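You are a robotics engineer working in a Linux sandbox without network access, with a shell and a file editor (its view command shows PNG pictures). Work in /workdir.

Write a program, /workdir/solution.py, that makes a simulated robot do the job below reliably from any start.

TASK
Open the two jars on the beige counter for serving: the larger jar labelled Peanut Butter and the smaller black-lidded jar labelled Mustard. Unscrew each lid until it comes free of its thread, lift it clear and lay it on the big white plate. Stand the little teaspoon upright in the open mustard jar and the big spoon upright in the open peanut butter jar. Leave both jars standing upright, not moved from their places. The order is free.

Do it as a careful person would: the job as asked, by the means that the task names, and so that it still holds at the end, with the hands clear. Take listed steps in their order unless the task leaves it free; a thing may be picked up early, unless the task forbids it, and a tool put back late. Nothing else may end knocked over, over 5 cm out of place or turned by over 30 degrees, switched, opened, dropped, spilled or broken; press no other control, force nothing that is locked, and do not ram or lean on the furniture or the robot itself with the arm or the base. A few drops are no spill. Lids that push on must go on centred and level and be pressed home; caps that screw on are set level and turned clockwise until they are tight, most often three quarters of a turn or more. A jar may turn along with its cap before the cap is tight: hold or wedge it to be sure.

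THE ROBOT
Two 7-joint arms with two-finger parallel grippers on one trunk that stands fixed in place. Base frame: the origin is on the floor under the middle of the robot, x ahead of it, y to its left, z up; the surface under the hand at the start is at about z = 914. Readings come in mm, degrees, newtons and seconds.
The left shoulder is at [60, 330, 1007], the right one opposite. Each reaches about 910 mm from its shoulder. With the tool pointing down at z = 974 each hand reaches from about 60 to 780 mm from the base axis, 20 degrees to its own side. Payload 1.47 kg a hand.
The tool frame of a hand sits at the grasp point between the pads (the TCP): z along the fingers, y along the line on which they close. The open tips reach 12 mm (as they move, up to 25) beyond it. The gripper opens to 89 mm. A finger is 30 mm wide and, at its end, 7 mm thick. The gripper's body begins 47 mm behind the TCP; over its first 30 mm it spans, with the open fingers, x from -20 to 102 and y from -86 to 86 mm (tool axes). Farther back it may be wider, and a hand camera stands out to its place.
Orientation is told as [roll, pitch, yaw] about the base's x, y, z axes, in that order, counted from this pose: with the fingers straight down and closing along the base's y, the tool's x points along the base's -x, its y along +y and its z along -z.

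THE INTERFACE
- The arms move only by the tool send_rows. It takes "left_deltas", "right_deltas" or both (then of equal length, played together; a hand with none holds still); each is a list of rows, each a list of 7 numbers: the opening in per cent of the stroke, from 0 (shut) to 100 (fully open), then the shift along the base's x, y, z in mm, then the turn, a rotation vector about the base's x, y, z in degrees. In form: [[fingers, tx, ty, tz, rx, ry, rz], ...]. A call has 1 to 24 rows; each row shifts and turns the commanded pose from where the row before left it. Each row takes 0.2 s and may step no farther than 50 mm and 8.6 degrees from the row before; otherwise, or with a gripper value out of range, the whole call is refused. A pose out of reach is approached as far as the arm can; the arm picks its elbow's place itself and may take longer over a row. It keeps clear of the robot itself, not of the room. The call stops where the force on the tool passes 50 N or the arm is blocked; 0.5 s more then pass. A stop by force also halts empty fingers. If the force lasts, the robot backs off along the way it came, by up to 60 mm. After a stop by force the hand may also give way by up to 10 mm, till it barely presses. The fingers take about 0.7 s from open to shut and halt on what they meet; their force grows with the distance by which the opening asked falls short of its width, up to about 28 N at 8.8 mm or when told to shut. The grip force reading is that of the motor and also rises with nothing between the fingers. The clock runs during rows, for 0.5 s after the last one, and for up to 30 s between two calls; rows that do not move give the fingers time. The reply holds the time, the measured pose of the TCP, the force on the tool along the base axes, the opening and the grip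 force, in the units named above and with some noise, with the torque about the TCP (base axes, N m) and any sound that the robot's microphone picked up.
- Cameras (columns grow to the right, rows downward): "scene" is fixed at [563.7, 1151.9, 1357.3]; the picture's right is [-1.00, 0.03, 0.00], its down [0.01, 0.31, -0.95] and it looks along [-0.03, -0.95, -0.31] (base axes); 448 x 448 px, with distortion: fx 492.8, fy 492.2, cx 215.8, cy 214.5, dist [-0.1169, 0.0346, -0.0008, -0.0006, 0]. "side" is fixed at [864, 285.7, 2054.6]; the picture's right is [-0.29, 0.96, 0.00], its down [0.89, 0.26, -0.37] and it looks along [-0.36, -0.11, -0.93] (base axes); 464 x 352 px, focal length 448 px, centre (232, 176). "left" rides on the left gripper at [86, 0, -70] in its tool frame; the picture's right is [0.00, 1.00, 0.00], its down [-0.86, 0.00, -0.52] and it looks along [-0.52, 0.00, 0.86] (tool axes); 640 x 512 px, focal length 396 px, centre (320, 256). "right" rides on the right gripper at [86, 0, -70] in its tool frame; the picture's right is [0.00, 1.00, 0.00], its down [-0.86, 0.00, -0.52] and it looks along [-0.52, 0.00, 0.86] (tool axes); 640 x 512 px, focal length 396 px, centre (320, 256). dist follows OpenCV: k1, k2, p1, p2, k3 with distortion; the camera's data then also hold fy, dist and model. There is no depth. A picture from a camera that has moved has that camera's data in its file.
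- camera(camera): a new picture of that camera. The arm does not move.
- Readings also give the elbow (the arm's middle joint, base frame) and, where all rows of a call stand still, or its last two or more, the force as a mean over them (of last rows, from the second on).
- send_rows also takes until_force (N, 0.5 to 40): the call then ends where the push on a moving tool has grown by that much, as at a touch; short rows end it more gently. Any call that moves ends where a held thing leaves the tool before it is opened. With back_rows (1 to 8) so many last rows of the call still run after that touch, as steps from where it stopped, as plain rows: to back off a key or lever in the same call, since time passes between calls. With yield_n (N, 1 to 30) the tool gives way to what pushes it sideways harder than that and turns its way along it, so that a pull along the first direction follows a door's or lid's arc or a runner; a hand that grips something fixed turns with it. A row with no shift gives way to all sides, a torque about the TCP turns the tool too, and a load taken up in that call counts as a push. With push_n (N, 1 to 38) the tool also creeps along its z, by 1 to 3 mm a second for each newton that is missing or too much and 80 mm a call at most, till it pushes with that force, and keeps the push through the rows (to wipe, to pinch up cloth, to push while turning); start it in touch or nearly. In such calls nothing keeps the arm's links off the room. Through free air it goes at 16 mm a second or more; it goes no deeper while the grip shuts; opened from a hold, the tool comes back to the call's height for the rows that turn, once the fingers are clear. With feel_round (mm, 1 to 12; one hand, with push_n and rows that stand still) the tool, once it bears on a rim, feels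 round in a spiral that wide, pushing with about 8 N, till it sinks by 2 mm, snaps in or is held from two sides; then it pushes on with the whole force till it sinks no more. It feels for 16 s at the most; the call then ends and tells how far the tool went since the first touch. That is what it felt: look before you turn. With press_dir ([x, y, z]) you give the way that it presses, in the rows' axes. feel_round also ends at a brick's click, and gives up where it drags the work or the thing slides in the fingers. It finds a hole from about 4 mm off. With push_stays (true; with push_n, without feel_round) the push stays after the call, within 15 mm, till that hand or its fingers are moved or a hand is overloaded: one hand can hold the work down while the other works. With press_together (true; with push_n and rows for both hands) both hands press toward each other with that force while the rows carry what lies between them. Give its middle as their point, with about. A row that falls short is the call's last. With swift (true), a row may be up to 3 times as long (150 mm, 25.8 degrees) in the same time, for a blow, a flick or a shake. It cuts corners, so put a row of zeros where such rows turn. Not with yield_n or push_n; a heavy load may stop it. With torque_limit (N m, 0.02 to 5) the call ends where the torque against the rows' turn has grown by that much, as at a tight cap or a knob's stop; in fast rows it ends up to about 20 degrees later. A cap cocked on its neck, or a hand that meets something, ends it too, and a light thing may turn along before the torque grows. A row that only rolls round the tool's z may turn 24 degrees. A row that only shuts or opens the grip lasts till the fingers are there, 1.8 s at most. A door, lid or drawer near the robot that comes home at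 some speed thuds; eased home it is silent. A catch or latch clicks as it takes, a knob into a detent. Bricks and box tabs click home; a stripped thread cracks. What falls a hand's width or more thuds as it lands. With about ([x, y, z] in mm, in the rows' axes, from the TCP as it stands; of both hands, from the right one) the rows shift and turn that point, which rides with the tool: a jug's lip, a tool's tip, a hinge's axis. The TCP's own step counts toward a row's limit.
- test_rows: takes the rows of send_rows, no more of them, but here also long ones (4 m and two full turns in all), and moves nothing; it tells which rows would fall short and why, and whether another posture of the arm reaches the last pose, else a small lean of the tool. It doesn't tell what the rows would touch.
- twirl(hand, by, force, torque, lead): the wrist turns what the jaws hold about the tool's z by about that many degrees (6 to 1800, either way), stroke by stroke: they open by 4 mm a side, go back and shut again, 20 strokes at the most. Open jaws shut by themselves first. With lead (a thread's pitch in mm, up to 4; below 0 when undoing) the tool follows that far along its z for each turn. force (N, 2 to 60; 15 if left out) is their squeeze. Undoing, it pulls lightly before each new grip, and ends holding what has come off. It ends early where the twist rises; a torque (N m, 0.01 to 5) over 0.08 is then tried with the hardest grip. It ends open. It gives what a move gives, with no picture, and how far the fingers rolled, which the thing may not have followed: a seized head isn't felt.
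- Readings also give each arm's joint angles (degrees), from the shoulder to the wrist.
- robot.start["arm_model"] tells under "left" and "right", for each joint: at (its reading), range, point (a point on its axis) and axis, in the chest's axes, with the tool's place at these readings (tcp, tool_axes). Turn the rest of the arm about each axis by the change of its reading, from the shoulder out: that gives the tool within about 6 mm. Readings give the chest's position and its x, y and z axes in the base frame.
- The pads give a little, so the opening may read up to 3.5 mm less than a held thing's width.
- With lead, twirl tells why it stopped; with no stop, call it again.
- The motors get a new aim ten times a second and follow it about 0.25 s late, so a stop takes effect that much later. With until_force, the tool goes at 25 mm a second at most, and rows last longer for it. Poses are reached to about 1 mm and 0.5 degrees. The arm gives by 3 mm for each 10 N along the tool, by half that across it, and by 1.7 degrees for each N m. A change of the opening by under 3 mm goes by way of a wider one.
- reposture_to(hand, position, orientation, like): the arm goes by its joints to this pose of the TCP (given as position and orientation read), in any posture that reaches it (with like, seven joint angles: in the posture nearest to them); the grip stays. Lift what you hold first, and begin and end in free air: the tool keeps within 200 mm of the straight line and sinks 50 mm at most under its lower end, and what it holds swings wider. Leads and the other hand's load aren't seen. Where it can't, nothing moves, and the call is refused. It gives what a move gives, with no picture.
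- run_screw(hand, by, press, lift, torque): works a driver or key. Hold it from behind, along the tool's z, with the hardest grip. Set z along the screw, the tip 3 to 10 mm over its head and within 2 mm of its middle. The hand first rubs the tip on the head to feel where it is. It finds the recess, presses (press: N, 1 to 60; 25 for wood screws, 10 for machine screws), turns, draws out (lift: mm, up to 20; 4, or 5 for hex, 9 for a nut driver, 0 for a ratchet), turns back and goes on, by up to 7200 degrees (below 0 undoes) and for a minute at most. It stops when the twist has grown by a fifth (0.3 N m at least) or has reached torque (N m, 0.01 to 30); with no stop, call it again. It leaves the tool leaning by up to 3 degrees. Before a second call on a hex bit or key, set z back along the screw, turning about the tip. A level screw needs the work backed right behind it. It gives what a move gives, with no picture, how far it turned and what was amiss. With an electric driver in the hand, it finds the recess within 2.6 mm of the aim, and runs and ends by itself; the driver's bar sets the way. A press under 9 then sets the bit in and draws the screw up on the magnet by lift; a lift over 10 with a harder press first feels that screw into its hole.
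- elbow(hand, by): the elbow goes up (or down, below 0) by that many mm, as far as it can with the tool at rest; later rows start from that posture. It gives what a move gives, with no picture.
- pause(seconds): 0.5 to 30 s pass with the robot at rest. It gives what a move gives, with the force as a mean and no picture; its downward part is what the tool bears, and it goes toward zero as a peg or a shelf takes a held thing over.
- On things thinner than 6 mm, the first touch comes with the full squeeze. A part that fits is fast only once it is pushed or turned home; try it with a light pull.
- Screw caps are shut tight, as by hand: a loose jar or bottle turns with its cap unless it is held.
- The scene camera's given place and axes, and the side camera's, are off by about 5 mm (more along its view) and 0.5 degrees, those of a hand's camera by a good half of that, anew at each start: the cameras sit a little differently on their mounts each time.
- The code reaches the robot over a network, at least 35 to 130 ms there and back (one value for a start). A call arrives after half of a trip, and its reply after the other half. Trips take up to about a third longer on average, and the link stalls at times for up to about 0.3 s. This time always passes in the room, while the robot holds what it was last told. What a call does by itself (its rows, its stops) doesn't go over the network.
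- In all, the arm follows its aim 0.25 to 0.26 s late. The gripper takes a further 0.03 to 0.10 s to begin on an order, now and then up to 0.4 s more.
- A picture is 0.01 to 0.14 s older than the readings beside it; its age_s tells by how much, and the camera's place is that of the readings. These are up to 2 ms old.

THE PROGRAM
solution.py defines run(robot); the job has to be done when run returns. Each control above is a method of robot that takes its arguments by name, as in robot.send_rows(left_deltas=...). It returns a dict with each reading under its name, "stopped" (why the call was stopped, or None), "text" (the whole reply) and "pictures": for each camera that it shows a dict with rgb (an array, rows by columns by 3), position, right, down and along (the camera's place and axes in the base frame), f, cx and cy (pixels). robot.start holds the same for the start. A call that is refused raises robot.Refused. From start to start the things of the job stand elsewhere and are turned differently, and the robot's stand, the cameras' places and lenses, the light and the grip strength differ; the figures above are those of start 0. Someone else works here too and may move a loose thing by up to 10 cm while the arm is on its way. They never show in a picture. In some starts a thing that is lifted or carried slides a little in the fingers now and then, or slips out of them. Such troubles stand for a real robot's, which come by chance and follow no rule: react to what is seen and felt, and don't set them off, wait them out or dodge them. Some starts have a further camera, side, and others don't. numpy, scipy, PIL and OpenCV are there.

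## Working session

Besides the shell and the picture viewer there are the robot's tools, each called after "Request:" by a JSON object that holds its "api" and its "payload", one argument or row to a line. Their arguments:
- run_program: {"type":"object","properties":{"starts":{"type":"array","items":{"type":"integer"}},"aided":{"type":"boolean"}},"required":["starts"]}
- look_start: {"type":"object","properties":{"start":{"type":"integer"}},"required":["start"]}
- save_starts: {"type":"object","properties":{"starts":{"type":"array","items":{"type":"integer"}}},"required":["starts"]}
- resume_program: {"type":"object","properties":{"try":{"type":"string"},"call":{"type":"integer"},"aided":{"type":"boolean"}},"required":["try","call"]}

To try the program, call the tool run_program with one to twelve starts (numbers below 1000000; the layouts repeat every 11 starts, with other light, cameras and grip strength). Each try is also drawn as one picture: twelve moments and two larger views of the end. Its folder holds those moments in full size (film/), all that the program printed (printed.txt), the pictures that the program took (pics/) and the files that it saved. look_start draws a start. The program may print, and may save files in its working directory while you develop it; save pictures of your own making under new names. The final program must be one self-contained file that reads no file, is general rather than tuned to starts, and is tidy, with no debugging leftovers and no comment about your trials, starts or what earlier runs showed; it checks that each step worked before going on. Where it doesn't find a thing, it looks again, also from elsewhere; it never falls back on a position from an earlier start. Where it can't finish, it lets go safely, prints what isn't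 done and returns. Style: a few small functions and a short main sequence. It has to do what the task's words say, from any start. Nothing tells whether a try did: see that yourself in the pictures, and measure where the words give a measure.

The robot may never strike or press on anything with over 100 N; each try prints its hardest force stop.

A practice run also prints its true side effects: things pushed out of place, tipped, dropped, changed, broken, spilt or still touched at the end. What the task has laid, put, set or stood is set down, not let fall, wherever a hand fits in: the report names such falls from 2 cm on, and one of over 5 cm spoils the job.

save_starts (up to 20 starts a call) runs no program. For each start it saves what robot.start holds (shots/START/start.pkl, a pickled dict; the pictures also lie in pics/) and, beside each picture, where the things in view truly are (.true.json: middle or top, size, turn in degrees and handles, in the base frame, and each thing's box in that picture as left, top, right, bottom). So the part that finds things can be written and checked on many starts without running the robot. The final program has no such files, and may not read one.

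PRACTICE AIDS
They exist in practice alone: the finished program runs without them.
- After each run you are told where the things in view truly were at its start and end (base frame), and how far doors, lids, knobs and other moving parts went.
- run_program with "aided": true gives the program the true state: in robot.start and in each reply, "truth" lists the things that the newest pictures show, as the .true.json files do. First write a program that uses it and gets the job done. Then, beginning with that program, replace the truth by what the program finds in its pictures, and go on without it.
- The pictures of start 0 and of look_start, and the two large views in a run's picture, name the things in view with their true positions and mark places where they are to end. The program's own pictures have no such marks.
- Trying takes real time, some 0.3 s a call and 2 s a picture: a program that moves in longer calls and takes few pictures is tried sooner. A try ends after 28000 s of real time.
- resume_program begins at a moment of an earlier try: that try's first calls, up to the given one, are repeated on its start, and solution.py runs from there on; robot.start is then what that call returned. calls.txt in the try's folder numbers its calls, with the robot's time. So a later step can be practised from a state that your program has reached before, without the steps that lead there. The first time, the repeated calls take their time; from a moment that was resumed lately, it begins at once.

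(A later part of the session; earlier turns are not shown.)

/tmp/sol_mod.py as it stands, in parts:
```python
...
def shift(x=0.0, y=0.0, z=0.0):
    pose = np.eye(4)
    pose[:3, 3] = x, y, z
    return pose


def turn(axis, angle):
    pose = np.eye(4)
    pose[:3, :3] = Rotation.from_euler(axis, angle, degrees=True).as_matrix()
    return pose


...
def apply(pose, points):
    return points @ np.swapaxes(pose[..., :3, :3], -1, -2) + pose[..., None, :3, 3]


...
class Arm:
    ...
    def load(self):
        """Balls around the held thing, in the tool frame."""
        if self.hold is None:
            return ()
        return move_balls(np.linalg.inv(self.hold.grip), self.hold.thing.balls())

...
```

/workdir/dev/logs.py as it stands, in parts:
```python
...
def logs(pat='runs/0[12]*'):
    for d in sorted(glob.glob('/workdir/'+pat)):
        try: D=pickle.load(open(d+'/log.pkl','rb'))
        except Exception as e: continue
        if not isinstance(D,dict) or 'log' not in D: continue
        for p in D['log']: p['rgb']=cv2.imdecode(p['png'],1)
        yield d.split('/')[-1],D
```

```bash
cd /workdir; cat src/f_skills.py src/g_main.py
```

```text
# ---------------------------------------------------------------- picking and placing

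HOVER = 90
AZIMUTHS = range(0, 360, 15)


def from_above(pose):
    return [shift(z=HOVER) @ pose, shift(z=HOVER / 3) @ pose, pose]


def plans_at(arm, hold, places, posts):
    """Plans that take or put a thing from above; places maps each place to its cost."""
    scripts = [(place, cost, from_above(place.frame @ hold.grip)) for place, cost in places.items()]
    return plans_for(arm, scripts, posts, hold.width + 15)


def free_places(scene, thing, headings):
    """Places on the middle of the counter with room for a thing; the cost grows outward."""
    spots = [Place(x, y) for x in range(450, 701, 60) for y in range(-480, 481, 60)]
    places = [spot._replace(heading=heading) for spot in spots for heading in headings]
    return {place: place.distance((570, 0)) / 40
            for place in places if scene.room_for(thing, place) > 30}


def feel_to(arm, *poses, beyond=0, slack=4):
    """Go gently through poses, and down beyond the last till the tool touches near it."""
    arm.follow([*poses[:-1], shift(z=-beyond) @ poses[-1]], speed=20, until_force=3)
    if np.linalg.norm(arm.pose[:3, 3] - poses[-1][:3, 3]) > slack:
        raise Trouble(f"the {arm.side} hand met something on its way")


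def close_on(arm, hold):
    if hold.opening:
        arm.grip(hold.width + 4)
    arm.grip(hold.opening)
    if not arm.feels(hold):
        raise Trouble(f"the {arm.side} hand has no proper hold of the {hold.thing.name}")


def let_go(arm, *away):
    """Open the fingers a little, draw the hand back and open them fully."""
    arm.grip(arm.gap + 14)
    arm.hold = None
    arm.follow(away, speed=80)
    arm.grip(OPEN)


def pick_up(scene, plan, hold):
    """Take a thing that lies on the counter or the plate."""
    arm, thing = plan.arm, hold.thing
    scene.go_to(plan)
    scene.places[thing] = plan.choice
    above, near, grip = from_above(scene.confirm(take_picture(arm), thing).frame @ hold.grip)
    try:
        arm.grip(hold.width + 18)
        arm.glide(above, near)
        arm.settle(near)
        feel_to(arm, grip, beyond=4 if isinstance(thing, Spoon) else 0)
        close_on(arm, hold)
    except Trouble:
        let_go(arm, above)
        raise
    arm.hold = hold
    del scene.places[thing]
    scene.laid.discard(thing)
    arm.glide(above, speed=70)


def put_down(scene, arm, place):
    """Lower what the hand holds till it rests, let go of it and see that it lies there."""
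    thing = arm.hold.thing
    above, near, grip = from_above(place.frame @ arm.hold.grip)
    try:
        arm.glide(near)
        feel_to(arm, grip, beyond=15, slack=25)
        if arm.pose[2, 3] > grip[2, 3] + 4:
            arm.follow([grip], speed=15, until_force=7)
    except Trouble:
        arm.follow([above])
        raise
    let_go(arm, above)
    scene.places[thing] = place
    scene.laid.add(thing)
    scene.confirm(take_picture(arm), thing)


def set_aside(scene, arm):
    """Put what a hand holds down on a free part of the counter."""
    places = free_places(scene, arm.hold.thing, AZIMUTHS[::3])
    plan = best(plans_at(arm, arm.hold, places, scene.posts()), f"put the {arm.hold.thing.name} down")
    scene.go_to(plan)
    put_down(scene, arm, plan.choice)


# ---------------------------------------------------------------- the lids

STROKE = 60
RISE_PER_STROKE = 0.7
LID_PITCHES = (90, 75, 105, 60, 120, 45, 35)


def lid_hold(lid, pitch):
    """Pinch of a lid's rim with the lowest corner of the fingers just above its underside."""
    slope = math.cos(math.radians(pitch))
    inward = min(15, 3 / max(abs(slope), 0.01))
    tips = shift(math.copysign(15 - inward, slope), 0, -tip_reach(2 * lid.radius))
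    return Hold(lid, shift(z=1.5 + inward * abs(slope)) @ aim(0, pitch) @ tips, 2 * lid.radius)


def plans_to_plate(scene, arm, hold):
    """Plans that lay a lid in the plate's well; the first goes far, to leave the other room."""
    plate, lid = scene.place(PLATE), hold.thing
    inward = math.degrees(math.atan2(arm.model.shoulder[1] - plate.y, -plate.x))
    first = not any(scene.on_plate(jar.lid) for jar in JARS if jar.lid != lid)
    angles = (-110, 110, -145, 145) if first else range(-180, 180, 30)
    spots = [plate.moved(WELL_RADIUS - lid.radius - 9, inward + angle) for angle in angles]
    places = {spot._replace(height=WELL_FLOOR, heading=heading): 0
              for spot in spots if scene.room_for(lid, spot, PLATE) > 8 for heading in AZIMUTHS}
    return plans_at(arm, hold, places, scene.posts(PLATE, lid))


def laying_costs(scene, arm, lid):
    """For each pitch of the hand on a lid, how awkward it then is to get it on the plate."""
    return {pitch: abs(pitch - 90) / 4 - max(
        (plan.merit for plan in plans_to_plate(scene, arm, lid_hold(lid, pitch))), default=-70)
        for pitch in LID_PITCHES}


def holding(jar, place, azimuth, pitch):
    """Poses that bring the open hand round a jar from the side."""
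    grip = shift(place.x, place.y, COUNTER + 0.55 * jar.height) @ aim(azimuth, pitch) @ shift(z=-5)
    return [shift(z=50) @ grip @ shift(z=-75), grip @ shift(z=-75), grip @ shift(z=-38), grip]


def turning(jar, place, azimuth, pitch):
    """Poses that lead down to a lid, through one stroke and up again."""
    grip = lid_hold(jar.lid, pitch).grip
    stroke = [place._replace(heading=azimuth + angle).frame @ grip
              for angle in np.linspace(-STROKE / 2, STROKE / 2, 5)]
    return [shift(z=HOVER) @ stroke[2], shift(z=30) @ stroke[0], *stroke,
            shift(z=30) @ stroke[-1], shift(z=48) @ stroke[-1]]


def plan_unscrewing(scene, jar):
    """The best plan for turning a lid; its partner is the other arm's for holding the jar."""
    place, posts = scene.place(jar.lid), scene.posts(jar, jar.lid)
    holds = [((azimuth, pitch), pitch / 2, holding(jar, place, azimuth, pitch))
             for azimuth in range(0, 360, 10) for pitch in (10, 16, 24)]
    plans = []
    for arm in scene.arms:
        turns = [((azimuth, pitch), cost, turning(jar, place, azimuth, pitch))
                 for pitch, cost in laying_costs(scene, arm, jar.lid).items() for azimuth in AZIMUTHS]
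        plans += paired(best_of(plans_for(arm, turns, posts, OPEN), 120),
                        best_of(plans_for(arm.other, holds, posts, OPEN, 12), 70, each=2), 16)
    return best(plans, f"unscrew the {jar.lid.name}")


def turn_till_free(arm, hold, stroke):
    """Turn a lid anticlockwise, stroke by stroke, till it follows a light pull."""
    for count in range(15):
        rises = RISE_PER_STROKE * np.minimum(np.linspace(count, count + 1, len(stroke)), 6)
        poses = [shift(z=rise) @ pose for rise, pose in zip(rises, stroke)]
        if count:
            arm.grip(arm.gap + 14)
            arm.glide(*poses[::-1], spin=40)
        close_on(arm, hold)
        arm.glide(*poses[1:], spin=30 if count else 15)
        if not arm.follow([shift(z=7) @ poses[-1]], speed=8, until_force=3.5):
            return
        arm.follow([poses[-1]])
    raise Trouble(f"the {hold.thing.name} does not come free")


def unscrew(scene, jar):
    """Hold a jar with one hand while the other unscrews its lid and lifts it clear."""
    plan = plan_unscrewing(scene, jar)
    turner, holder, hold = plan.arm, plan.partner.arm, lid_hold(jar.lid, plan.choice[1])
    scene.go_to(plan.partner)
    scene.go_to(plan, make_room=False)
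    place = scene.confirm(take_picture(turner), jar.lid)
    raised, before, _, around = holding(jar, place, *plan.partner.choice)
    holder.glide(before)
    try:
        feel_to(holder, around)
        close_on(holder, Hold(jar, None, 2 * jar.radius))
        place = scene.confirm(take_picture(turner), jar.lid)
        above, near, *stroke, clear, lifted = turning(jar, place, *plan.choice)
        try:
            turner.glide(above, near)
            feel_to(turner, stroke[0])
            turn_till_free(turner, hold, stroke)
            feel_to(turner, clear)
        except Trouble:
            let_go(turner, shift(z=30) @ turner.commanded, above)
            raise
        turner.hold = hold
        scene.places[jar] = Place(*scene.places.pop(jar.lid)[:2])
        holder.follow([shift(z=-5) @ around], speed=20, until_force=3)
    finally:
        holder.grip(OPEN)
        holder.follow([before, raised])
    turner.glide(lifted)


def take_lid(scene, lid):
    """Pick up a lid that lies on the counter, in a way that suits laying it on the plate."""
    place = scene.place(lid)
    posts = scene.posts(lid, PLATE) if place.height else scene.posts(lid)
    options = [(plan, lid_hold(lid, pitch)) for arm in scene.arms
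               for pitch, cost in laying_costs(scene, arm, lid).items()
               for plan in plans_at(arm, lid_hold(lid, pitch), {
                   place._replace(heading=heading): cost for heading in AZIMUTHS}, posts)[:1]]
    plan = best([plan for plan, _ in options], f"take the {lid.name}")
    pick_up(scene, plan, next(hold for option, hold in options if option is plan))


def lay_lid(scene, arm):
    """Lay the held lid on the plate, or aside where this grip does not reach that far."""
    plans = plans_to_plate(scene, arm, arm.hold)
    if not plans:
        set_aside(scene, arm)
        return
    scene.go_to(plans[0])
    before = scene.place(PLATE)
    now, spot = scene.confirm(take_picture(arm), PLATE), plans[0].choice
    put_down(scene, arm, spot._replace(x=spot.x + now.x - before.x, y=spot.y + now.y - before.y))


def work_on_lid(scene, jar):
    """Take the next step toward the lid lying on the plate."""
    if arm := scene.hand_with(jar.lid):
        lay_lid(scene, arm)
    elif scene.is_shut(jar):
        unscrew(scene, jar)
    else:
        take_lid(scene, jar.lid)


# ---------------------------------------------------------------- the spoons

LEAN = 8


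def handle_hold(jar):
    """Light pinch of a spoon's handle that leaves enough of it free to reach the jar's floor."""
    middle = jar.spoon.length / 2 - (jar.height - JAR_FLOOR) - 8 - 15
    grip = shift(middle, 0, tip_reach(18)) @ aim(180, 90)
    return Hold(jar.spoon, grip, jar.spoon.width, jar.spoon.opening)


def neck_hold(spoon, side, pitch, roll):
    """Pinch of a spoon's neck, which stands high enough for a leaning hand."""
    grip = turn("x", roll) @ aim(side, pitch) @ shift(z=-tip_reach(18))
    corners = np.array([(x, y, tip_reach(18)) for x in (-15, 15) for y in (-10, 10)])
    return Hold(spoon, shift(z=-apply(grip, corners)[:, 2].min()) @ grip, 0.66 * spoon.width)


def standing(jar, place, azimuth, steepness):
    """Poses that tip a spoon into a jar, lean it on the far side of the rim and leave it.

    Steepness is the cosine of the spoon's first lean; its middle keeps its height as it turns.
    """
    length, stages = jar.spoon.length, []
    for lean in np.linspace(math.acos(steepness), 0, 7):
        height = jar.height + 28 + length / 2 * (steepness - math.cos(lean))
        aside = -0.7 * max(0, jar.height + 4 - height) * math.tan(lean)
        stages.append((aside, height, math.degrees(lean)))
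    foot = jar.lid.radius - 7.5 - (jar.height - JAR_FLOOR) * math.tan(math.radians(LEAN))
    stages += [(0, jar.height - length / 3, 0), (foot, JAR_FLOOR + 8, LEAN), (foot, JAR_FLOOR, LEAN)]
    from_tip = aim(180, 90).T @ shift(-length / 2, 0, -0.045 * length) @ handle_hold(jar).grip
    poses = [shift(*place.moved(aside, azimuth)[:2], COUNTER + height) @ aim(azimuth, lean) @ from_tip
             for aside, height, lean in stages]
    return [*poses, shift(z=20) @ poses[-1] @ shift(z=-80)]


def plans_to_jar(scene, jar, arm):
    """Plans to stand the spoon; it comes in low and flat where the arm reaches that far."""
    flat = (CARRY_HEIGHT - jar.height - 28) / (jar.spoon.length / 2)
    scripts = [((azimuth, steepness), cost, standing(jar, scene.place(jar), azimuth, steepness))
               for azimuth in AZIMUTHS for steepness, cost in ((flat, 0), (flat + 0.3, 20), (1, 30))]
    return plans_for(arm, scripts, scene.posts(jar, jar.spoon), 25, 12)


def shift_spoon(scene, jar, arms):
    """Move a spoon to a free place where one of the arms can take it by its handle."""
    spoon, place, posts = jar.spoon, scene.place(jar.spoon), scene.posts(jar.spoon)
    places = free_places(scene, spoon, place.heading + np.array([0, -45, 45, -90, 90]))
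    places = {new: new.distance(place) / 30 + abs(new.heading - place.heading) / 30 for new in places}
    goals = [plan for arm in arms for plan in plans_at(arm, handle_hold(jar), places, posts)]
    goals = {goal.choice: -goal.merit for goal in best_of(goals, 150) if goal.merit > -30}
    leans = list(itertools.product((0, 180), range(45, 136, 15), range(-30, 31, 10)))
    scripts = [(lean, abs(lean[1] - 90) / 8 + abs(lean[2]) / 4,
                from_above(place.frame @ neck_hold(spoon, *lean).grip)) for lean in leans]
    plans = [replace(take, partner=put, merit=take.merit + put.merit)
             for arm in scene.arms for take in best_of(plans_for(arm, scripts, posts, 20), 5)
             for put in plans_at(arm, neck_hold(spoon, *take.choice), goals, posts)[:1]]
    plan = best(plans, f"reach the {spoon.name}")
    pick_up(scene, replace(plan, choice=place), neck_hold(spoon, *plan.choice))
    scene.go_to(plan.partner)
    put_down(scene, plan.arm, plan.partner.choice)


def take_spoon(scene, jar):
    """See that a jar stands ready, and take its spoon with an arm that reaches both."""
    scene.confirm(scene.look_down(*scene.place(jar)[:2], 320), jar)
    merits = {arm: plan.merit for arm in scene.arms for plan in plans_to_jar(scene, jar, arm)[:1]}
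    arms = [arm for arm in merits if merits[arm] > max(merits.values()) - 15]
    hold, here = handle_hold(jar), {scene.place(jar.spoon): 0}
    plans = [plan for arm in arms for _ in range(3)
             for plan in plans_at(arm, hold, here, scene.posts(jar.spoon)) if plan.merit > -35]
    if plans:
        pick_up(scene, best(plans, "take it"), hold)
    else:
        shift_spoon(scene, jar, arms)


def stand_spoon(scene, jar, arm):
    """Stand the held spoon, bowl down, on the floor of its jar."""
    plan = best(plans_to_jar(scene, jar, arm), f"reach the {jar.name}")
    scene.go_to(plan)
    *way_in, floor, away = plan.poses
    try:
        arm.glide(way_in[0])
        arm.settle(way_in[0])
        feel_to(arm, *way_in[1:])
        feel_to(arm, floor, beyond=10, slack=8)
    except Trouble:
        nearest = np.argmin([math.dist(pose[:3, 3], arm.pose[:3, 3]) for pose in way_in])
        arm.follow(way_in[max(nearest - 1, 0)::-1], speed=40)
        if arm.feels(arm.hold):
            set_aside(scene, arm)
        raise
    arm.grip(arm.gap + 6)
    let_go(arm, away)
    if not is_standing(take_picture(arm), jar, scene.place(jar)):
        raise Trouble(f"the {jar.spoon.name} does not stand in the {jar.name}")
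    scene.standing.add(jar.spoon)


def work_on_spoon(scene, jar):
    """Take the next step toward the spoon standing in its jar."""
    arm = scene.hand_with(jar.spoon)
    if not arm:
        take_spoon(scene, jar)
    elif np.allclose(arm.hold.grip, handle_hold(jar).grip):
        stand_spoon(scene, jar, arm)
    else:
        set_aside(scene, arm)


# ---------------------------------------------------------------- the job

def take_stock(scene):
    """Find out what the hands still hold, open the empty ones and look everything over."""
    for arm in scene.arms:
        arm.rest()
        if not (arm.hold and arm.feels(arm.hold)):
            arm.hold = None
            arm.grip(OPEN)
    scene.survey()
    scene.in_doubt = False


def attempt(scene, step, *arguments):
    """Do a step; return what went wrong, if anything."""
    try:
        step(scene, *arguments)
    except (Trouble, scene.arms[0].robot.Refused) as trouble:
        print(f"Trouble: {trouble}")
        scene.in_doubt = True
        return str(trouble)
    return None


def pursue(scene, work, jar, is_done):
    """Work on a part of the job till it is done or the same trouble has come too often."""
    troubles = Counter()
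    for _ in range(30):
        if not scene.in_doubt and is_done():
            return
        trouble = attempt(scene, take_stock) if scene.in_doubt else attempt(scene, work, jar)
        troubles[trouble] += 1
        if trouble and troubles[trouble] > 3:
            break
    for arm in scene.arms:
        if arm.hold:
            attempt(scene, set_aside, arm)


def not_done(scene):
    return ([f"the {jar.lid.name} does not lie on the plate"
             for jar in JARS if not scene.on_plate(jar.lid)]
            + [f"the {jar.spoon.name} does not stand in the {jar.name}"
               for jar in JARS if jar.spoon not in scene.standing])


def run(robot):
    scene = Scene(robot)
    for _ in range(2):
        for jar in JARS:
            pursue(scene, work_on_lid, jar, lambda: scene.on_plate(jar.lid))
        for jar in JARS:
            pursue(scene, work_on_spoon, jar, lambda: jar.spoon in scene.standing or scene.is_shut(jar))
        attempt(scene, take_stock)
        if not not_done(scene):
            break
    for arm in scene.arms:
        attempt(scene, Scene.park, arm)
    print("Not done: " + "; ".join(not_done(scene)) if not_done(scene) else "The job is done.")
```

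```bash
cd /workdir; cat dev/aided.py dev/logs.py dev/showlog.py dev/load.py dev/build.sh dev/trace.py dev/st0.py
```

```text
# ---- practice only: the true state stands in for the pictures
import pickle
LOG=[]
def truth_places(truth):
    out={}
    for t in truth:
        n=t['name']; c=t['centre']
        if n=='lid':
            jar=MUSTARD if max(t['size'])<60 else PEANUT
            h=c[2]-COUNTER-jar.lid.height/2
            if h<130: out[jar.lid]=Place(c[0],c[1],jar.lid_seat if h>40 else 6 if h>3 else 0)
        elif n in('spoon','teaspoon'):
            if abs(t['tilt']-90)>45 and COUNTER<c[2]<COUNTER+40: out[(PEANUT if n=='spoon' else MUSTARD).spoon]=Place(c[0],c[1],0,t['yaw'])
        else:
            k={'dinner plate':PLATE,'salt shaker':SHAKER,MUSTARD.name:MUSTARD,PEANUT.name:PEANUT}.get(n)
            if k: out[k]=Place(*c[:2])
    return out
def take_picture(arm):
    import inspect
    arm.rest()
    o=arm.robot.camera(camera=arm.side); p=dict(o['pictures'][arm.side]); p['truth']=o['truth']
    p['by']=[f.function for f in inspect.stack()[1:4]]; p['side']=arm.side
    p['readings']={k:v for k,v in arm.readings.items() if k.startswith(('left_','right_','time'))}
    p['holds']={a.side:a.hold and (a.hold.thing.name,a.hold.grip,a.hold.width) for a in(arm,arm.other)}
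    q=dict(p); q['png']=cv2.imencode('.png',q.pop('rgb'))[1]; LOG.append(q)
    pickle.dump({'model':{k:arm.robot.start[k] for k in('arm_model','chest position')},'log':LOG},open('log.pkl','wb'))
    return p
def find_all(pictures,loose):
    out={}
    for p in pictures: out.update(truth_places(p['truth']))
    return {k:v for k,v in out.items() if k in loose or k in (*JARS,PLATE,SHAKER)}
def find_near(picture,thing,place):
    p=truth_places(picture['truth']).get(thing)
    pass
    if p and p.distance(place)>3: print('   MOVED',thing.name,place,p)
    if p and p.distance(place)>15: return None
    return p and (p if isinstance(thing,Spoon) else p._replace(heading=place.heading))
def spoon_truth(picture,spoon): return [t for t in picture['truth'] if t['name']==('spoon' if spoon.length>150 else 'teaspoon')]
def find_grip(picture,arm):
    sp=arm.hold.thing; grip=arm.hold.grip
    for t in spoon_truth(picture,sp): print('   in hand off',(apply(np.linalg.inv(arm.pose),np.array([t['centre']]))[0]-apply(np.linalg.inv(grip),np.array([[0,0,.05*sp.length]]))[0]).round(1),'tilt',t['tilt'])
    return grip
def is_standing(picture,jar,place):
    t=spoon_truth(picture,jar.spoon)
    return bool(t) and abs(t[0]['tilt']-90)<35
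import pickle,glob,cv2,numpy as np
def logs(pat='runs/0[12]*'):
    for d in sorted(glob.glob('/workdir/'+pat)):
        try: D=pickle.load(open(d+'/log.pkl','rb'))
        except Exception as e: continue
        if not isinstance(D,dict) or 'log' not in D: continue
        for p in D['log']: p['rgb']=cv2.imdecode(p['png'],1)
        yield d.split('/')[-1],D
import sys,pickle,cv2,numpy as np
L=pickle.load(open(sys.argv[1]+'/log.pkl','rb'))['log']
idx=[int(a) for a in sys.argv[2:]] or range(len(L))
ims=[]
for i in idx:
    p=L[i]; im=cv2.imdecode(p['png'],1)[...,::-1].copy()
    if len(idx)>6: im=cv2.resize(im,(400,320),interpolation=cv2.INTER_AREA)
    cv2.putText(im,f"{i} {p['side']} {p['by'][0]} {p['readings']['time']:.0f}",(3,14),0,.5,(0,255,0),1); ims.append(im)
c=4 if len(idx)>6 else 3 if len(idx)>4 else 2
while len(ims)%c: ims.append(ims[0]*0)
cv2.imwrite('/tmp/m.png',np.vstack([np.hstack(ims[i:i+c]) for i in range(0,len(ims),c)]))
import glob,sys,pickle,json,types
def load(upto='z'):
    src=''.join(open(f).read() for f in sorted(glob.glob('/workdir/src/*.py')) if f.split('/')[-1][0]<=upto)
    open('/tmp/sol_mod.py','w').write(src)
    sys.path.insert(0,'/tmp')
    import sol_mod
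    return sol_mod
def truth(s):
    th={}
    for f in glob.glob(f'/workdir/shots/{s}/pics/*.true.json'):
        for t in json.load(open(f))['things']:
            n=t['name']
            if n=='lid': n='black lid' if t['size'][0]<60 else 'orange lid'
            th[n]=t
    return th
#!/bin/bash
# build.sh UPTO_LETTER [extra files...]  -> solution.py
u=$1; shift
out=/workdir/solution.py; : > $out
for f in /workdir/src/*.py; do b=$(basename $f); [[ ! "${b:0:1}" > "$u" ]] && cat $f >> $out; done
for f in "$@"; do cat $f >> $out; done
python -m py_compile $out
# ---- practice only: tracing
import time, os
def _short(v):
    if isinstance(v,Plan): return f'<{v.arm.side} {np.round(v.choice).tolist()} merit {v.merit:.1f}>'+(_short(v.partner) if v.partner else '')
    if isinstance(v,(Round,Spoon)): return v.name
    if isinstance(v,Hold): return 'hold '+v.thing.name
    if isinstance(v,Place): return str(np.round(v).tolist())
    if isinstance(v,Arm): return v.side
    if isinstance(v,str): return v
    if isinstance(v,(tuple,list)) and v and isinstance(v[0],Plan): return ' '.join(map(_short,v[:2]))
    return ''
_RD={}
def _wrap(name):
    f=globals()[name]
    def g(*a,**k):
        t=time.process_time()
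        try: r=f(*a,**k)
        except Exception as e:
            print(f"[{_RD['r']['time']:.0f}] {name} {' '.join(map(_short,a))} !! {e!r}",flush=True); raise
        arm=[x for x in a if isinstance(x,Arm)]
        print(f"[{_RD['r']['time']:.0f}] {name} {' '.join(filter(None,map(_short,a)))} -> {_short(r)} cpu {time.process_time()-t:.1f}",(f"z {arm[0].pose[2,3]:.1f} gap {arm[0].gap}" if arm else ''),flush=True); return r
    globals()[name]=g
for _n in 'plan_unscrewing take_lid stand_spoon pick_up put_down'.split(): _wrap(_n)
_send=Arm.send
def _send2(self,rows,**k):
    s=_send(self,rows,**k)
    if s and 'as much as was asked' not in s: print('   STOP',self.side,s,self.reading('position'))
    if 0 and abs(sum(r[6] for r in rows))>40 and self.opening==0 and np.abs(self.reading('moment')).max()>.25: print('   stroke M',self.reading('moment'),'F',self.reading('wrist_force'),'gap',self.gap,[(t['name'][:4],t['yaw'],t['centre']) for t in self.readings.get('truth',[]) if t['name'][:3] in('lid','mus','pea') and math.dist(t['centre'][:2],self.pose[:2,3])<40])
    return s
Arm.send=_send2
_swing=Arm.swing
def _swing2(self,q):
    try: _swing(self,q)
    except self.robot.Refused as e: print('   REFUSED',self.side); raise
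    if np.abs(self.joints-q).max()>16: print('   swing off',self.side,q.round(),(self.joints-q).round())
Arm.swing=_swing2
_init=Scene.__init__
def _init2(self,robot):
    if 'arm_model' not in robot.start: robot.start.update(ST0)
    _init(self,robot); _RD['r']=self.arms[0].readings
Scene.__init__=_init2
_st=swing_through
def swing_through(arm,a,b):
    _st(arm,a,b)
    if b[3]>=FOLDED and np.abs(arm.joints-b).max()>8: print('   folded',arm.side,a.round(),b.round(),'off',(arm.joints-b).round())
_ptj=plans_to_jar
def plans_to_jar(scene,jar,arm):
    r=_ptj(scene,jar,arm)
    if arm.hold and r and r[0].merit<-8: print('   to jar',_short(r[0]),r[0].joints[0].round(),r[0].joints[-1].round())
    return r
ST0={'arm_model': {'left': {'at': [54.41, -23.51, -9.83, 79.68, -4.68, 123.44, -137.21], 'range': [[-175.0, 175.0], [-116.0, 118.0], [-175.0, 175.0], [-3.0, 181.0], [-175.0, 175.0], [-95.0, 178.0], [-175.0, 175.0]], 'point': [[60.0, 330.0, 0.0], [60.0, 330.0, 0.0], [-8.0, 425.1, 268.7], [26.9, 391.7, 289.3], [209.7, 231.1, 542.5], [209.7, 231.1, 542.5], [265.4, 179.5, 445.5]], 'axis': [[0.0, 0.0, -1.0], [0.8132, 0.582, 0.0], [0.2322, -0.3244, -0.917], [0.7101, 0.7008, -0.0681], [-0.6123, 0.5669, -0.5511], [0.6794, 0.7338, 0.0], [0.0, 0.0, 1.0]], 'slides': [False, False, False, False, False, False, False], 'tcp': [265.4, 179.5, 295.7], 'tool_axes': [[-1.0, 0.0001, 0.0], [0.0001, 1.0, 0.0], [0.0, 0.0, -1.0]]}, 'right': {'at': [38.86, -13.7, 4.27, 82.51, 1.14, 111.08, -136.49], 'range': [[-175.0, 175.0], [-116.0, 118.0], [-175.0, 175.0], [-3.0, 181.0], [-175.0, 175.0], [-95.0, 178.0], [-175.0, 175.0]], 'point': [[60.0, -330.0, 0.0], [60.0, -330.0, 0.0], [6.0, -373.5, 284.7], [43.1, -338.6, 297.1], [253.9, -137.2, 492.9], [253.9, -137.2, 492.9], [309.1, -84.9, 396.0]], 'axis':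 [[0.0, 0.0, 1.0], [-0.6274, 0.7787, 0.0], [-0.1844, -0.1486, 0.9716], [-0.682, 0.7312, -0.0176], [0.6777, 0.6408, 0.3607], [-0.6873, 0.7264, 0.001], [0.0001, 0.0015, -1.0]], 'slides': [False, False, False, False, False, False, False], 'tcp': [309.2, -84.6, 246.2], 'tool_axes': [[-1.0, 0.0016, -0.0001], [0.0016, 1.0, 0.0015], [0.0001, 0.0015, -1.0]]}}, 'chest position': [-0.1, 0.0, 1007.0]}
```

```bash
cd /workdir; ls runs | tail -40; python dev/showlog.py runs/038_start0 0 1 2 3 4 5; python - <<'E'
import pickle
L=pickle.load(open('/workdir/runs/038_start0/log.pkl','rb'))['log']
for i,p in enumerate(L): print(i,p['side'],p['by'],p['holds']['left'] and p['holds']['left'][0],p['holds']['right'] and p['holds']['right'][0])
print({k:v for k,v in L[0].items() if k not in('png','truth')})
for t in L[0]['truth']: print(t)
E
```

```text
023_start0
023_start11
023_start13
023_start14
023_start15
023_start17
023_start2
023_start3
023_start4
023_start6
023_start8
023_start9
024_start0
024_start1
024_start10
024_start2
024_start3
024_start4
024_start5
024_start6
024_start7
024_start8
024_start9
025_start5
026_start5
027_start5
028_start5
029_start5
030_start5
031_start5
032_start5
033_start5
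034_start5
035_start5
036_start5
037_start5
038_start0
038_start1
038_start5
038_start9
0 left ['look_down', 'survey', 'take_stock'] None None
1 right ['look_down', 'survey', 'take_stock'] None None
2 left ['look_down', 'survey', 'take_stock'] None None
3 right ['look_down', 'survey', 'take_stock'] None None
4 right ['look_down', 'survey', 'take_stock'] None None
5 right ['look_down', 'survey', 'take_stock'] None None
6 left ['unscrew', 'work_on_lid', 'attempt'] None None
7 left ['unscrew', 'work_on_lid', 'attempt'] None None
8 left ['lay_lid', 'work_on_lid', 'attempt'] black lid None
9 left ['put_down', 'g', 'lay_lid'] None None
10 left ['unscrew', 'work_on_lid', 'attempt'] None None
11 left ['unscrew', 'work_on_lid', 'attempt'] None None
12 left ['lay_lid', 'work_on_lid', 'attempt'] orange lid None
13 left ['put_down', 'g', 'lay_lid'] None None
14 right ['look_down', 'take_spoon', 'work_on_spoon'] None None
15 left ['pick_up', 'g', 'take_spoon'] None None
16 left ['stand_spoon', 'g', 'work_on_spoon'] None None
17 left ['look_down', 'take_spoon', 'work_on_spoon'] None None
18 left ['pick_up', 'g', 'take_spoon'] None None
19 left ['stand_spoon', 'g', 'work_on_spoon'] None None
20 left ['look_down', 'survey', 'take_stock'] None None
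21 right ['look_down', 'survey', 'take_stock'] None None
22 left ['look_down', 'survey', 'take_stock'] None None
23 right ['look_down', 'survey', 'take_stock'] None None
24 left ['look_down', 'survey', 'take_stock'] None None
25 left ['look_down', 'survey', 'take_stock'] None None
{'position': array([ 730.2,  420.6, 1392.8]), 'right': array([-3.0e-04, -1.0e+00,  1.3e-03]), 'down': array([-1.0e+00,  3.0e-04, -2.3e-03]), 'along': array([ 0.0023, -0.0013, -1.    ]), 'f': 395.9, 'cx': 320.0, 'cy': 256.0, 'age_s': 0.093, 'by': ['look_down', 'survey', 'take_stock'], 'side': 'left', 'readings': {'time': 9.3, 'left_position': [693.1, 420.4, 1289.6], 'left_orientation': [0.2, 31.2, -179.9], 'left_wrist_force': [0.9, 0.1, 0.6], 'left_moment': [0.01, 0.0, -0.04], 'left_finger_gap': 89.0, 'left_finger_force': 0.1, 'left_joint angles': [-12.1, 23.1, 3.7, 43.7, 3.4, 82.3, -8.6], 'left_elbow': [218.3, 364.2, 1255.5], 'right_position': [309.2, -84.7, 1253.1], 'right_orientation': [0.1, 0.0, -0.1], 'right_wrist_force': [0.6, -0.6, -0.8], 'right_moment': [0.0, 0.01, 0.02], 'right_finger_gap': 88.9, 'right_finger_force': 0.0, 'right_joint angles': [38.9, -13.7, 4.3, 82.5, 1.1, 111.1, -136.5], 'right_elbow': [42.2, -339.5, 1304.6], 'left_mean force': [0.09, 0.22, -0.02], 'right_mean force': [-0.29, 0.09, 0.05]}, 'holds': {'left': None, 'right': None}}
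{'name': 'peanut butter jar', 'centre': [521.0, 149.0, 969.0], 'size': [78.0, 78.0, 110.0], 'yaw': -130.0, 'tilt': 0, 'foot_top_z': [914.0, 1024.0]}
{'name': 'dinner plate', 'centre': [736.0, 91.0, 926.0], 'size': [270.0, 266.0, 25.0], 'yaw': 0.0, 'tilt': 0, 'foot_top_z': [914.0, 939.0]}
{'name': 'mustard jar', 'centre': [407.0, -148.0, 957.0], 'size': [60.0, 60.0, 86.0], 'yaw': 129.0, 'tilt': 0, 'foot_top_z': [914.0, 1000.0]}
{'name': 'teaspoon', 'centre': [487.0, -46.0, 921.0], 'size': [140.0, 29.0, 14.0], 'yaw': 21.0, 'tilt': 0, 'foot_top_z': [914.0, 928.0], 'handles': [[469.0, -53.0, 921.0]]}
{'name': 'spoon', 'centre': [629.0, 481.0, 923.0], 'size': [189.0, 39.0, 18.0], 'yaw': 67.0, 'tilt': 0, 'foot_top_z': [914.0, 932.0], 'handles': [[619.0, 457.0, 922.0]]}
{'name': 'lid', 'centre': [407.0, -148.0, 997.0], 'size': [51.0, 51.0, 13.0], 'yaw': 129.0, 'tilt': 0, 'foot_top_z': [990.0, 1003.0]}
{'name': 'lid', 'centre': [521.0, 149.0, 1017.0], 'size': [74.0, 73.0, 20.0], 'yaw': -130.0, 'tilt': 0, 'foot_top_z': [1007.0, 1027.0]}
```

View /tmp/m.png

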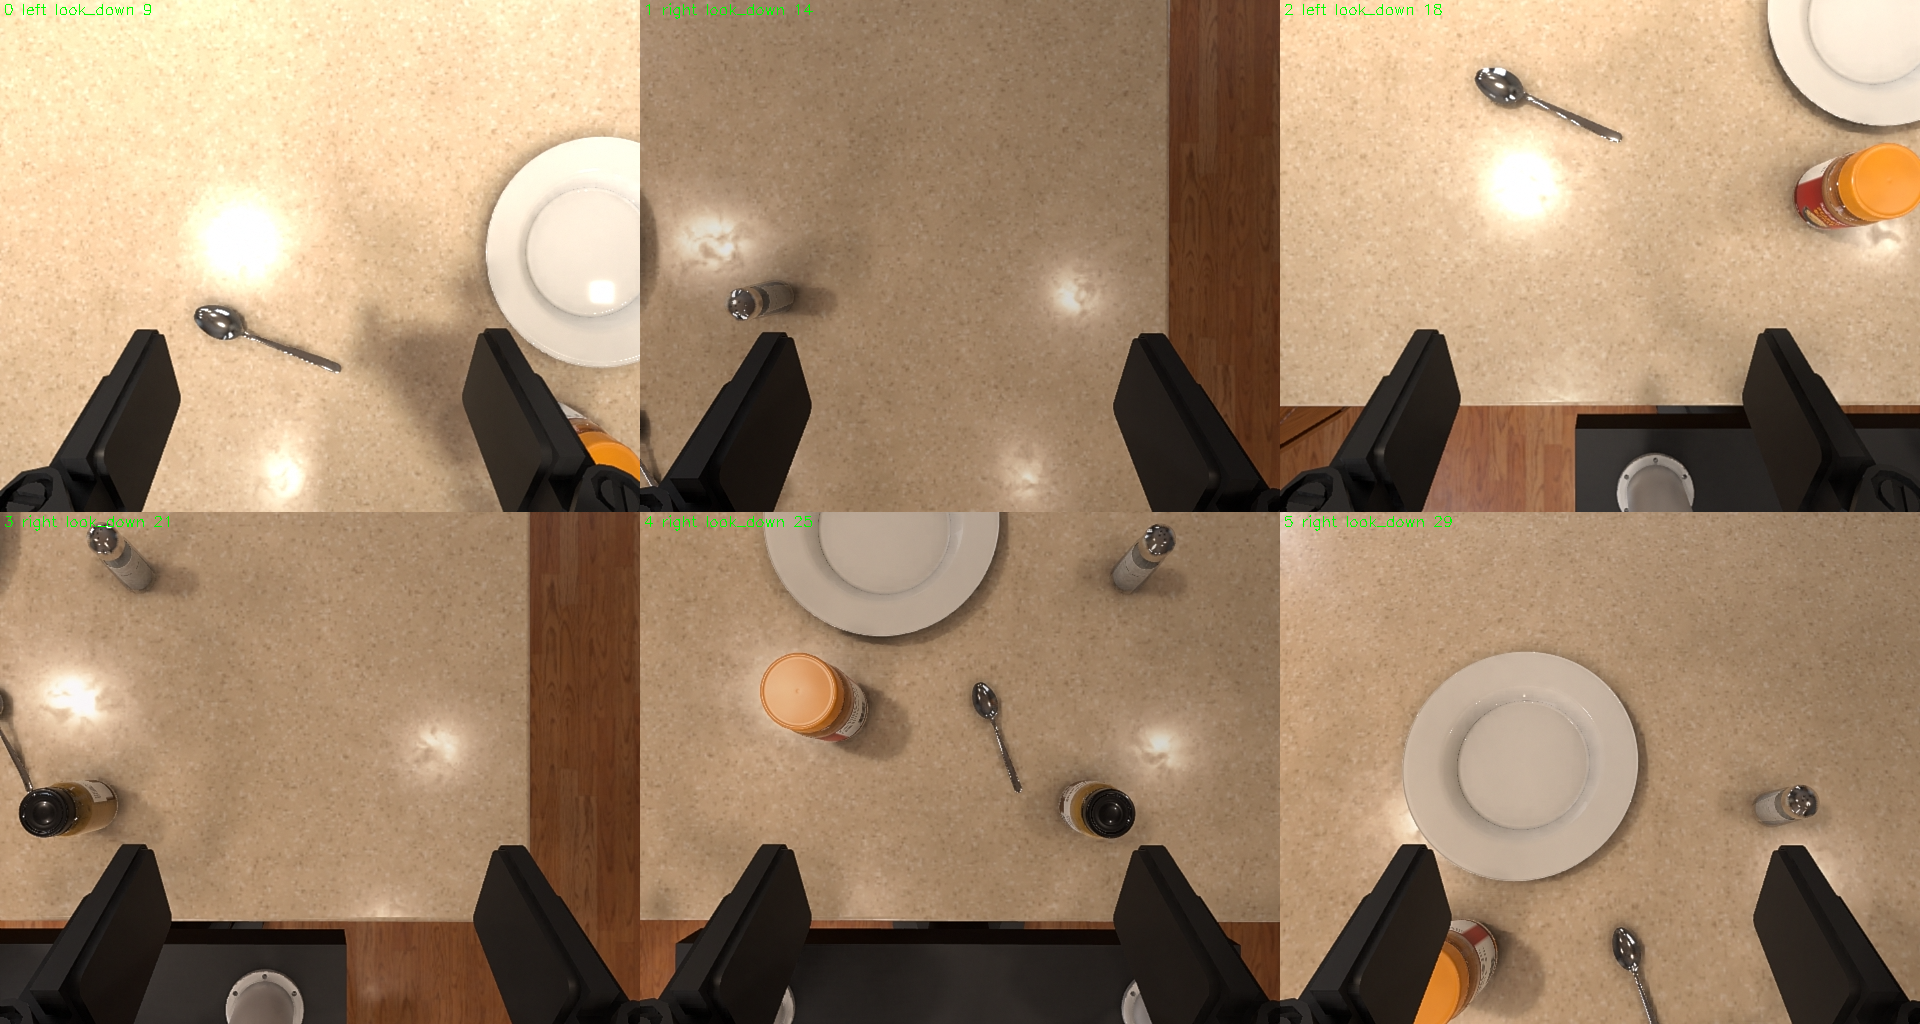

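```bash
cd /workdir; python dev/showlog.py runs/038_start0 6 7 8 9 10 11 12 13 14 15 16 17 18 19 23 24
```

```text
(no output)
```

View /tmp/m.png

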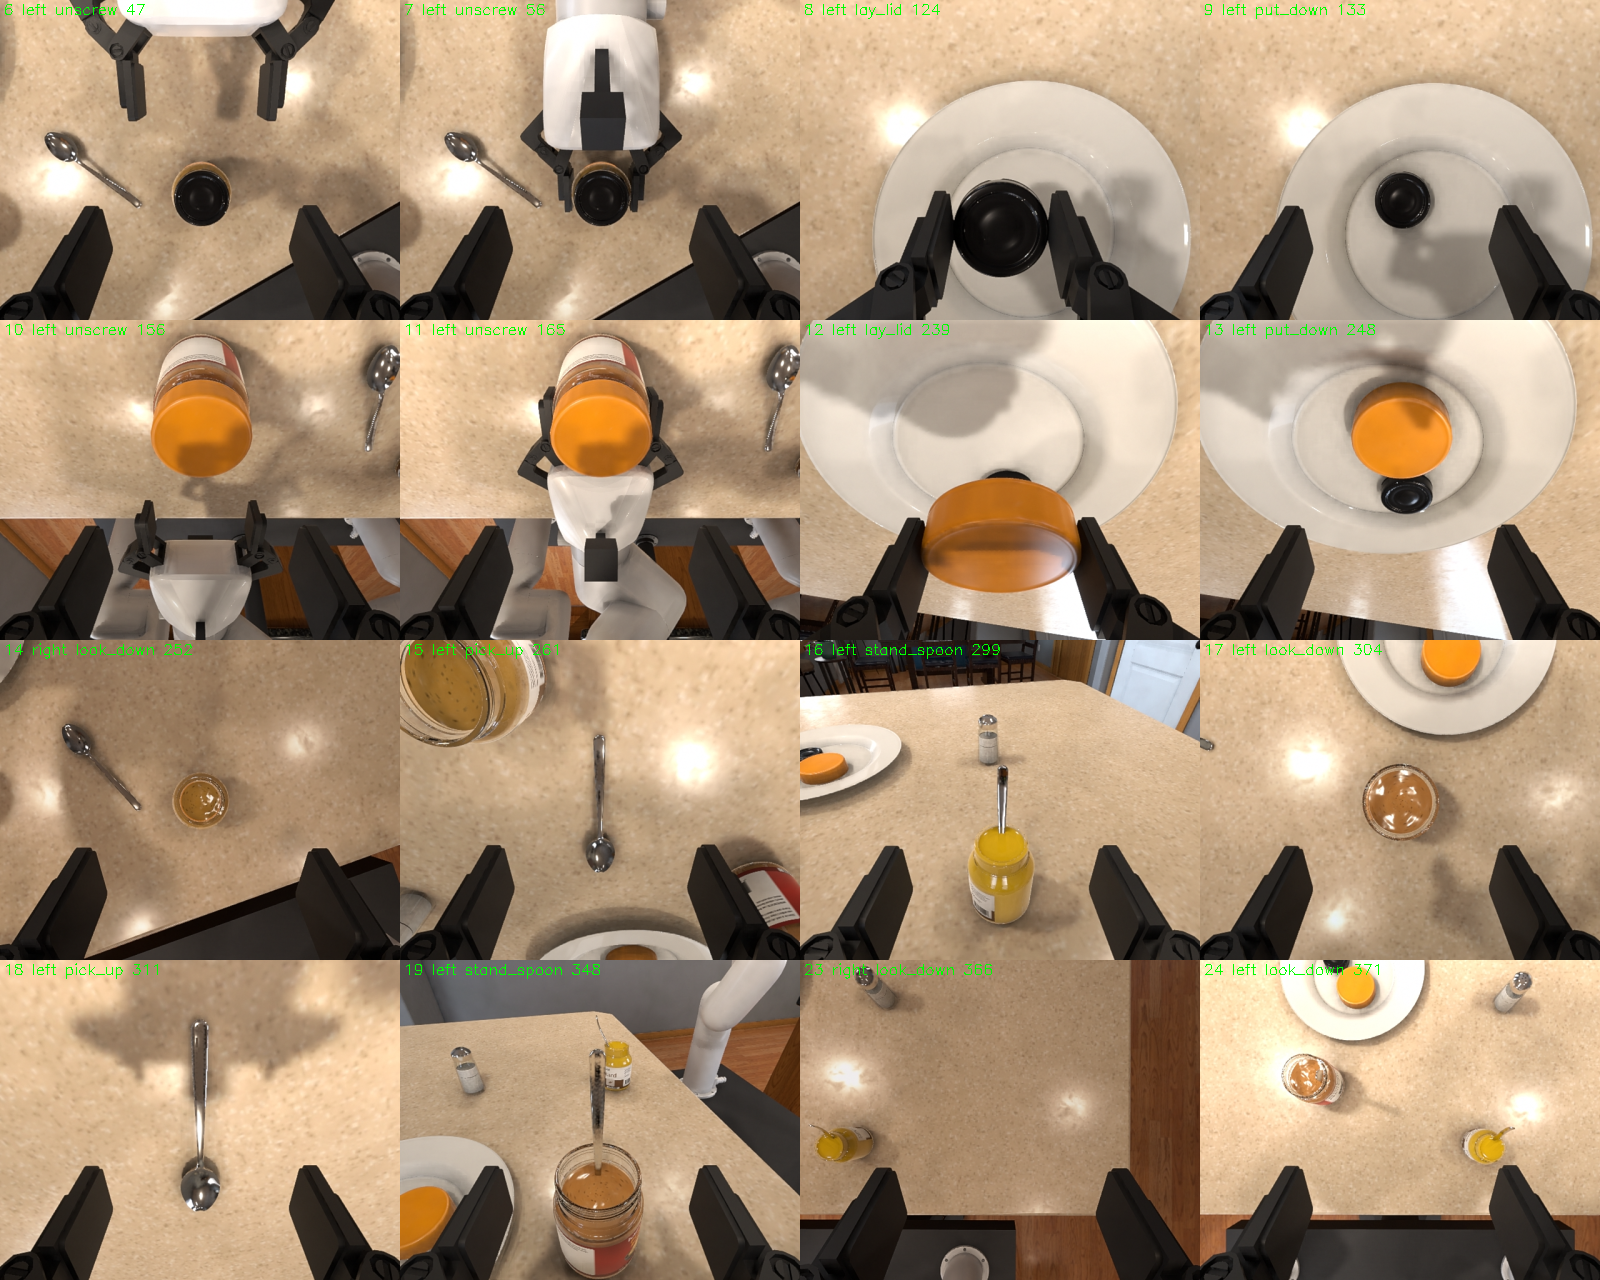

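```bash
cd /workdir; python - <<'E'
import sys; sys.path.insert(0,'dev')
from logs import *
from load import load
S=load('c')
ims=[]
for name,D in logs('runs/024_start[0-2]'):
    for p in D['log'][:2]:
        r=p['readings']; s=p['side']
        pose=S.shift(*r[s+'_position']); pose[:3,:3]=S.turn('xyz',r[s+'_orientation'])[:3,:3]@S.TOOL_DOWN
        A=np.array([p['right'],p['down'],p['along']])
        im=cv2.resize(p['rgb'][300:512,60:260,::-1],None,fx=3,fy=3,interpolation=cv2.INTER_CUBIC)
        im=(255*(im/255.)**.5).astype(np.uint8)
        def pr(q):
            l=(S.apply(pose,np.array(q,float))-p['position'])@A.T
            return ((l[:,:2]/l[:,2:]*p['f']+(p['cx'],p['cy'])-(60,300))*3).round().astype(int)
        for line in ([(15,-51.5,-20),(15,-51.5,12),(15,-44.5,12),(-15,-44.5,12),(-15,-44.5,-30)],):
            cv2.polylines(im,[pr(line)],False,(0,255,0),1)
        ims.append(im)
cv2.imwrite('/tmp/m.png',np.vstack([np.hstack(ims[:3]),np.hstack(ims[3:6])]))
E
```

```text
(no output)
```

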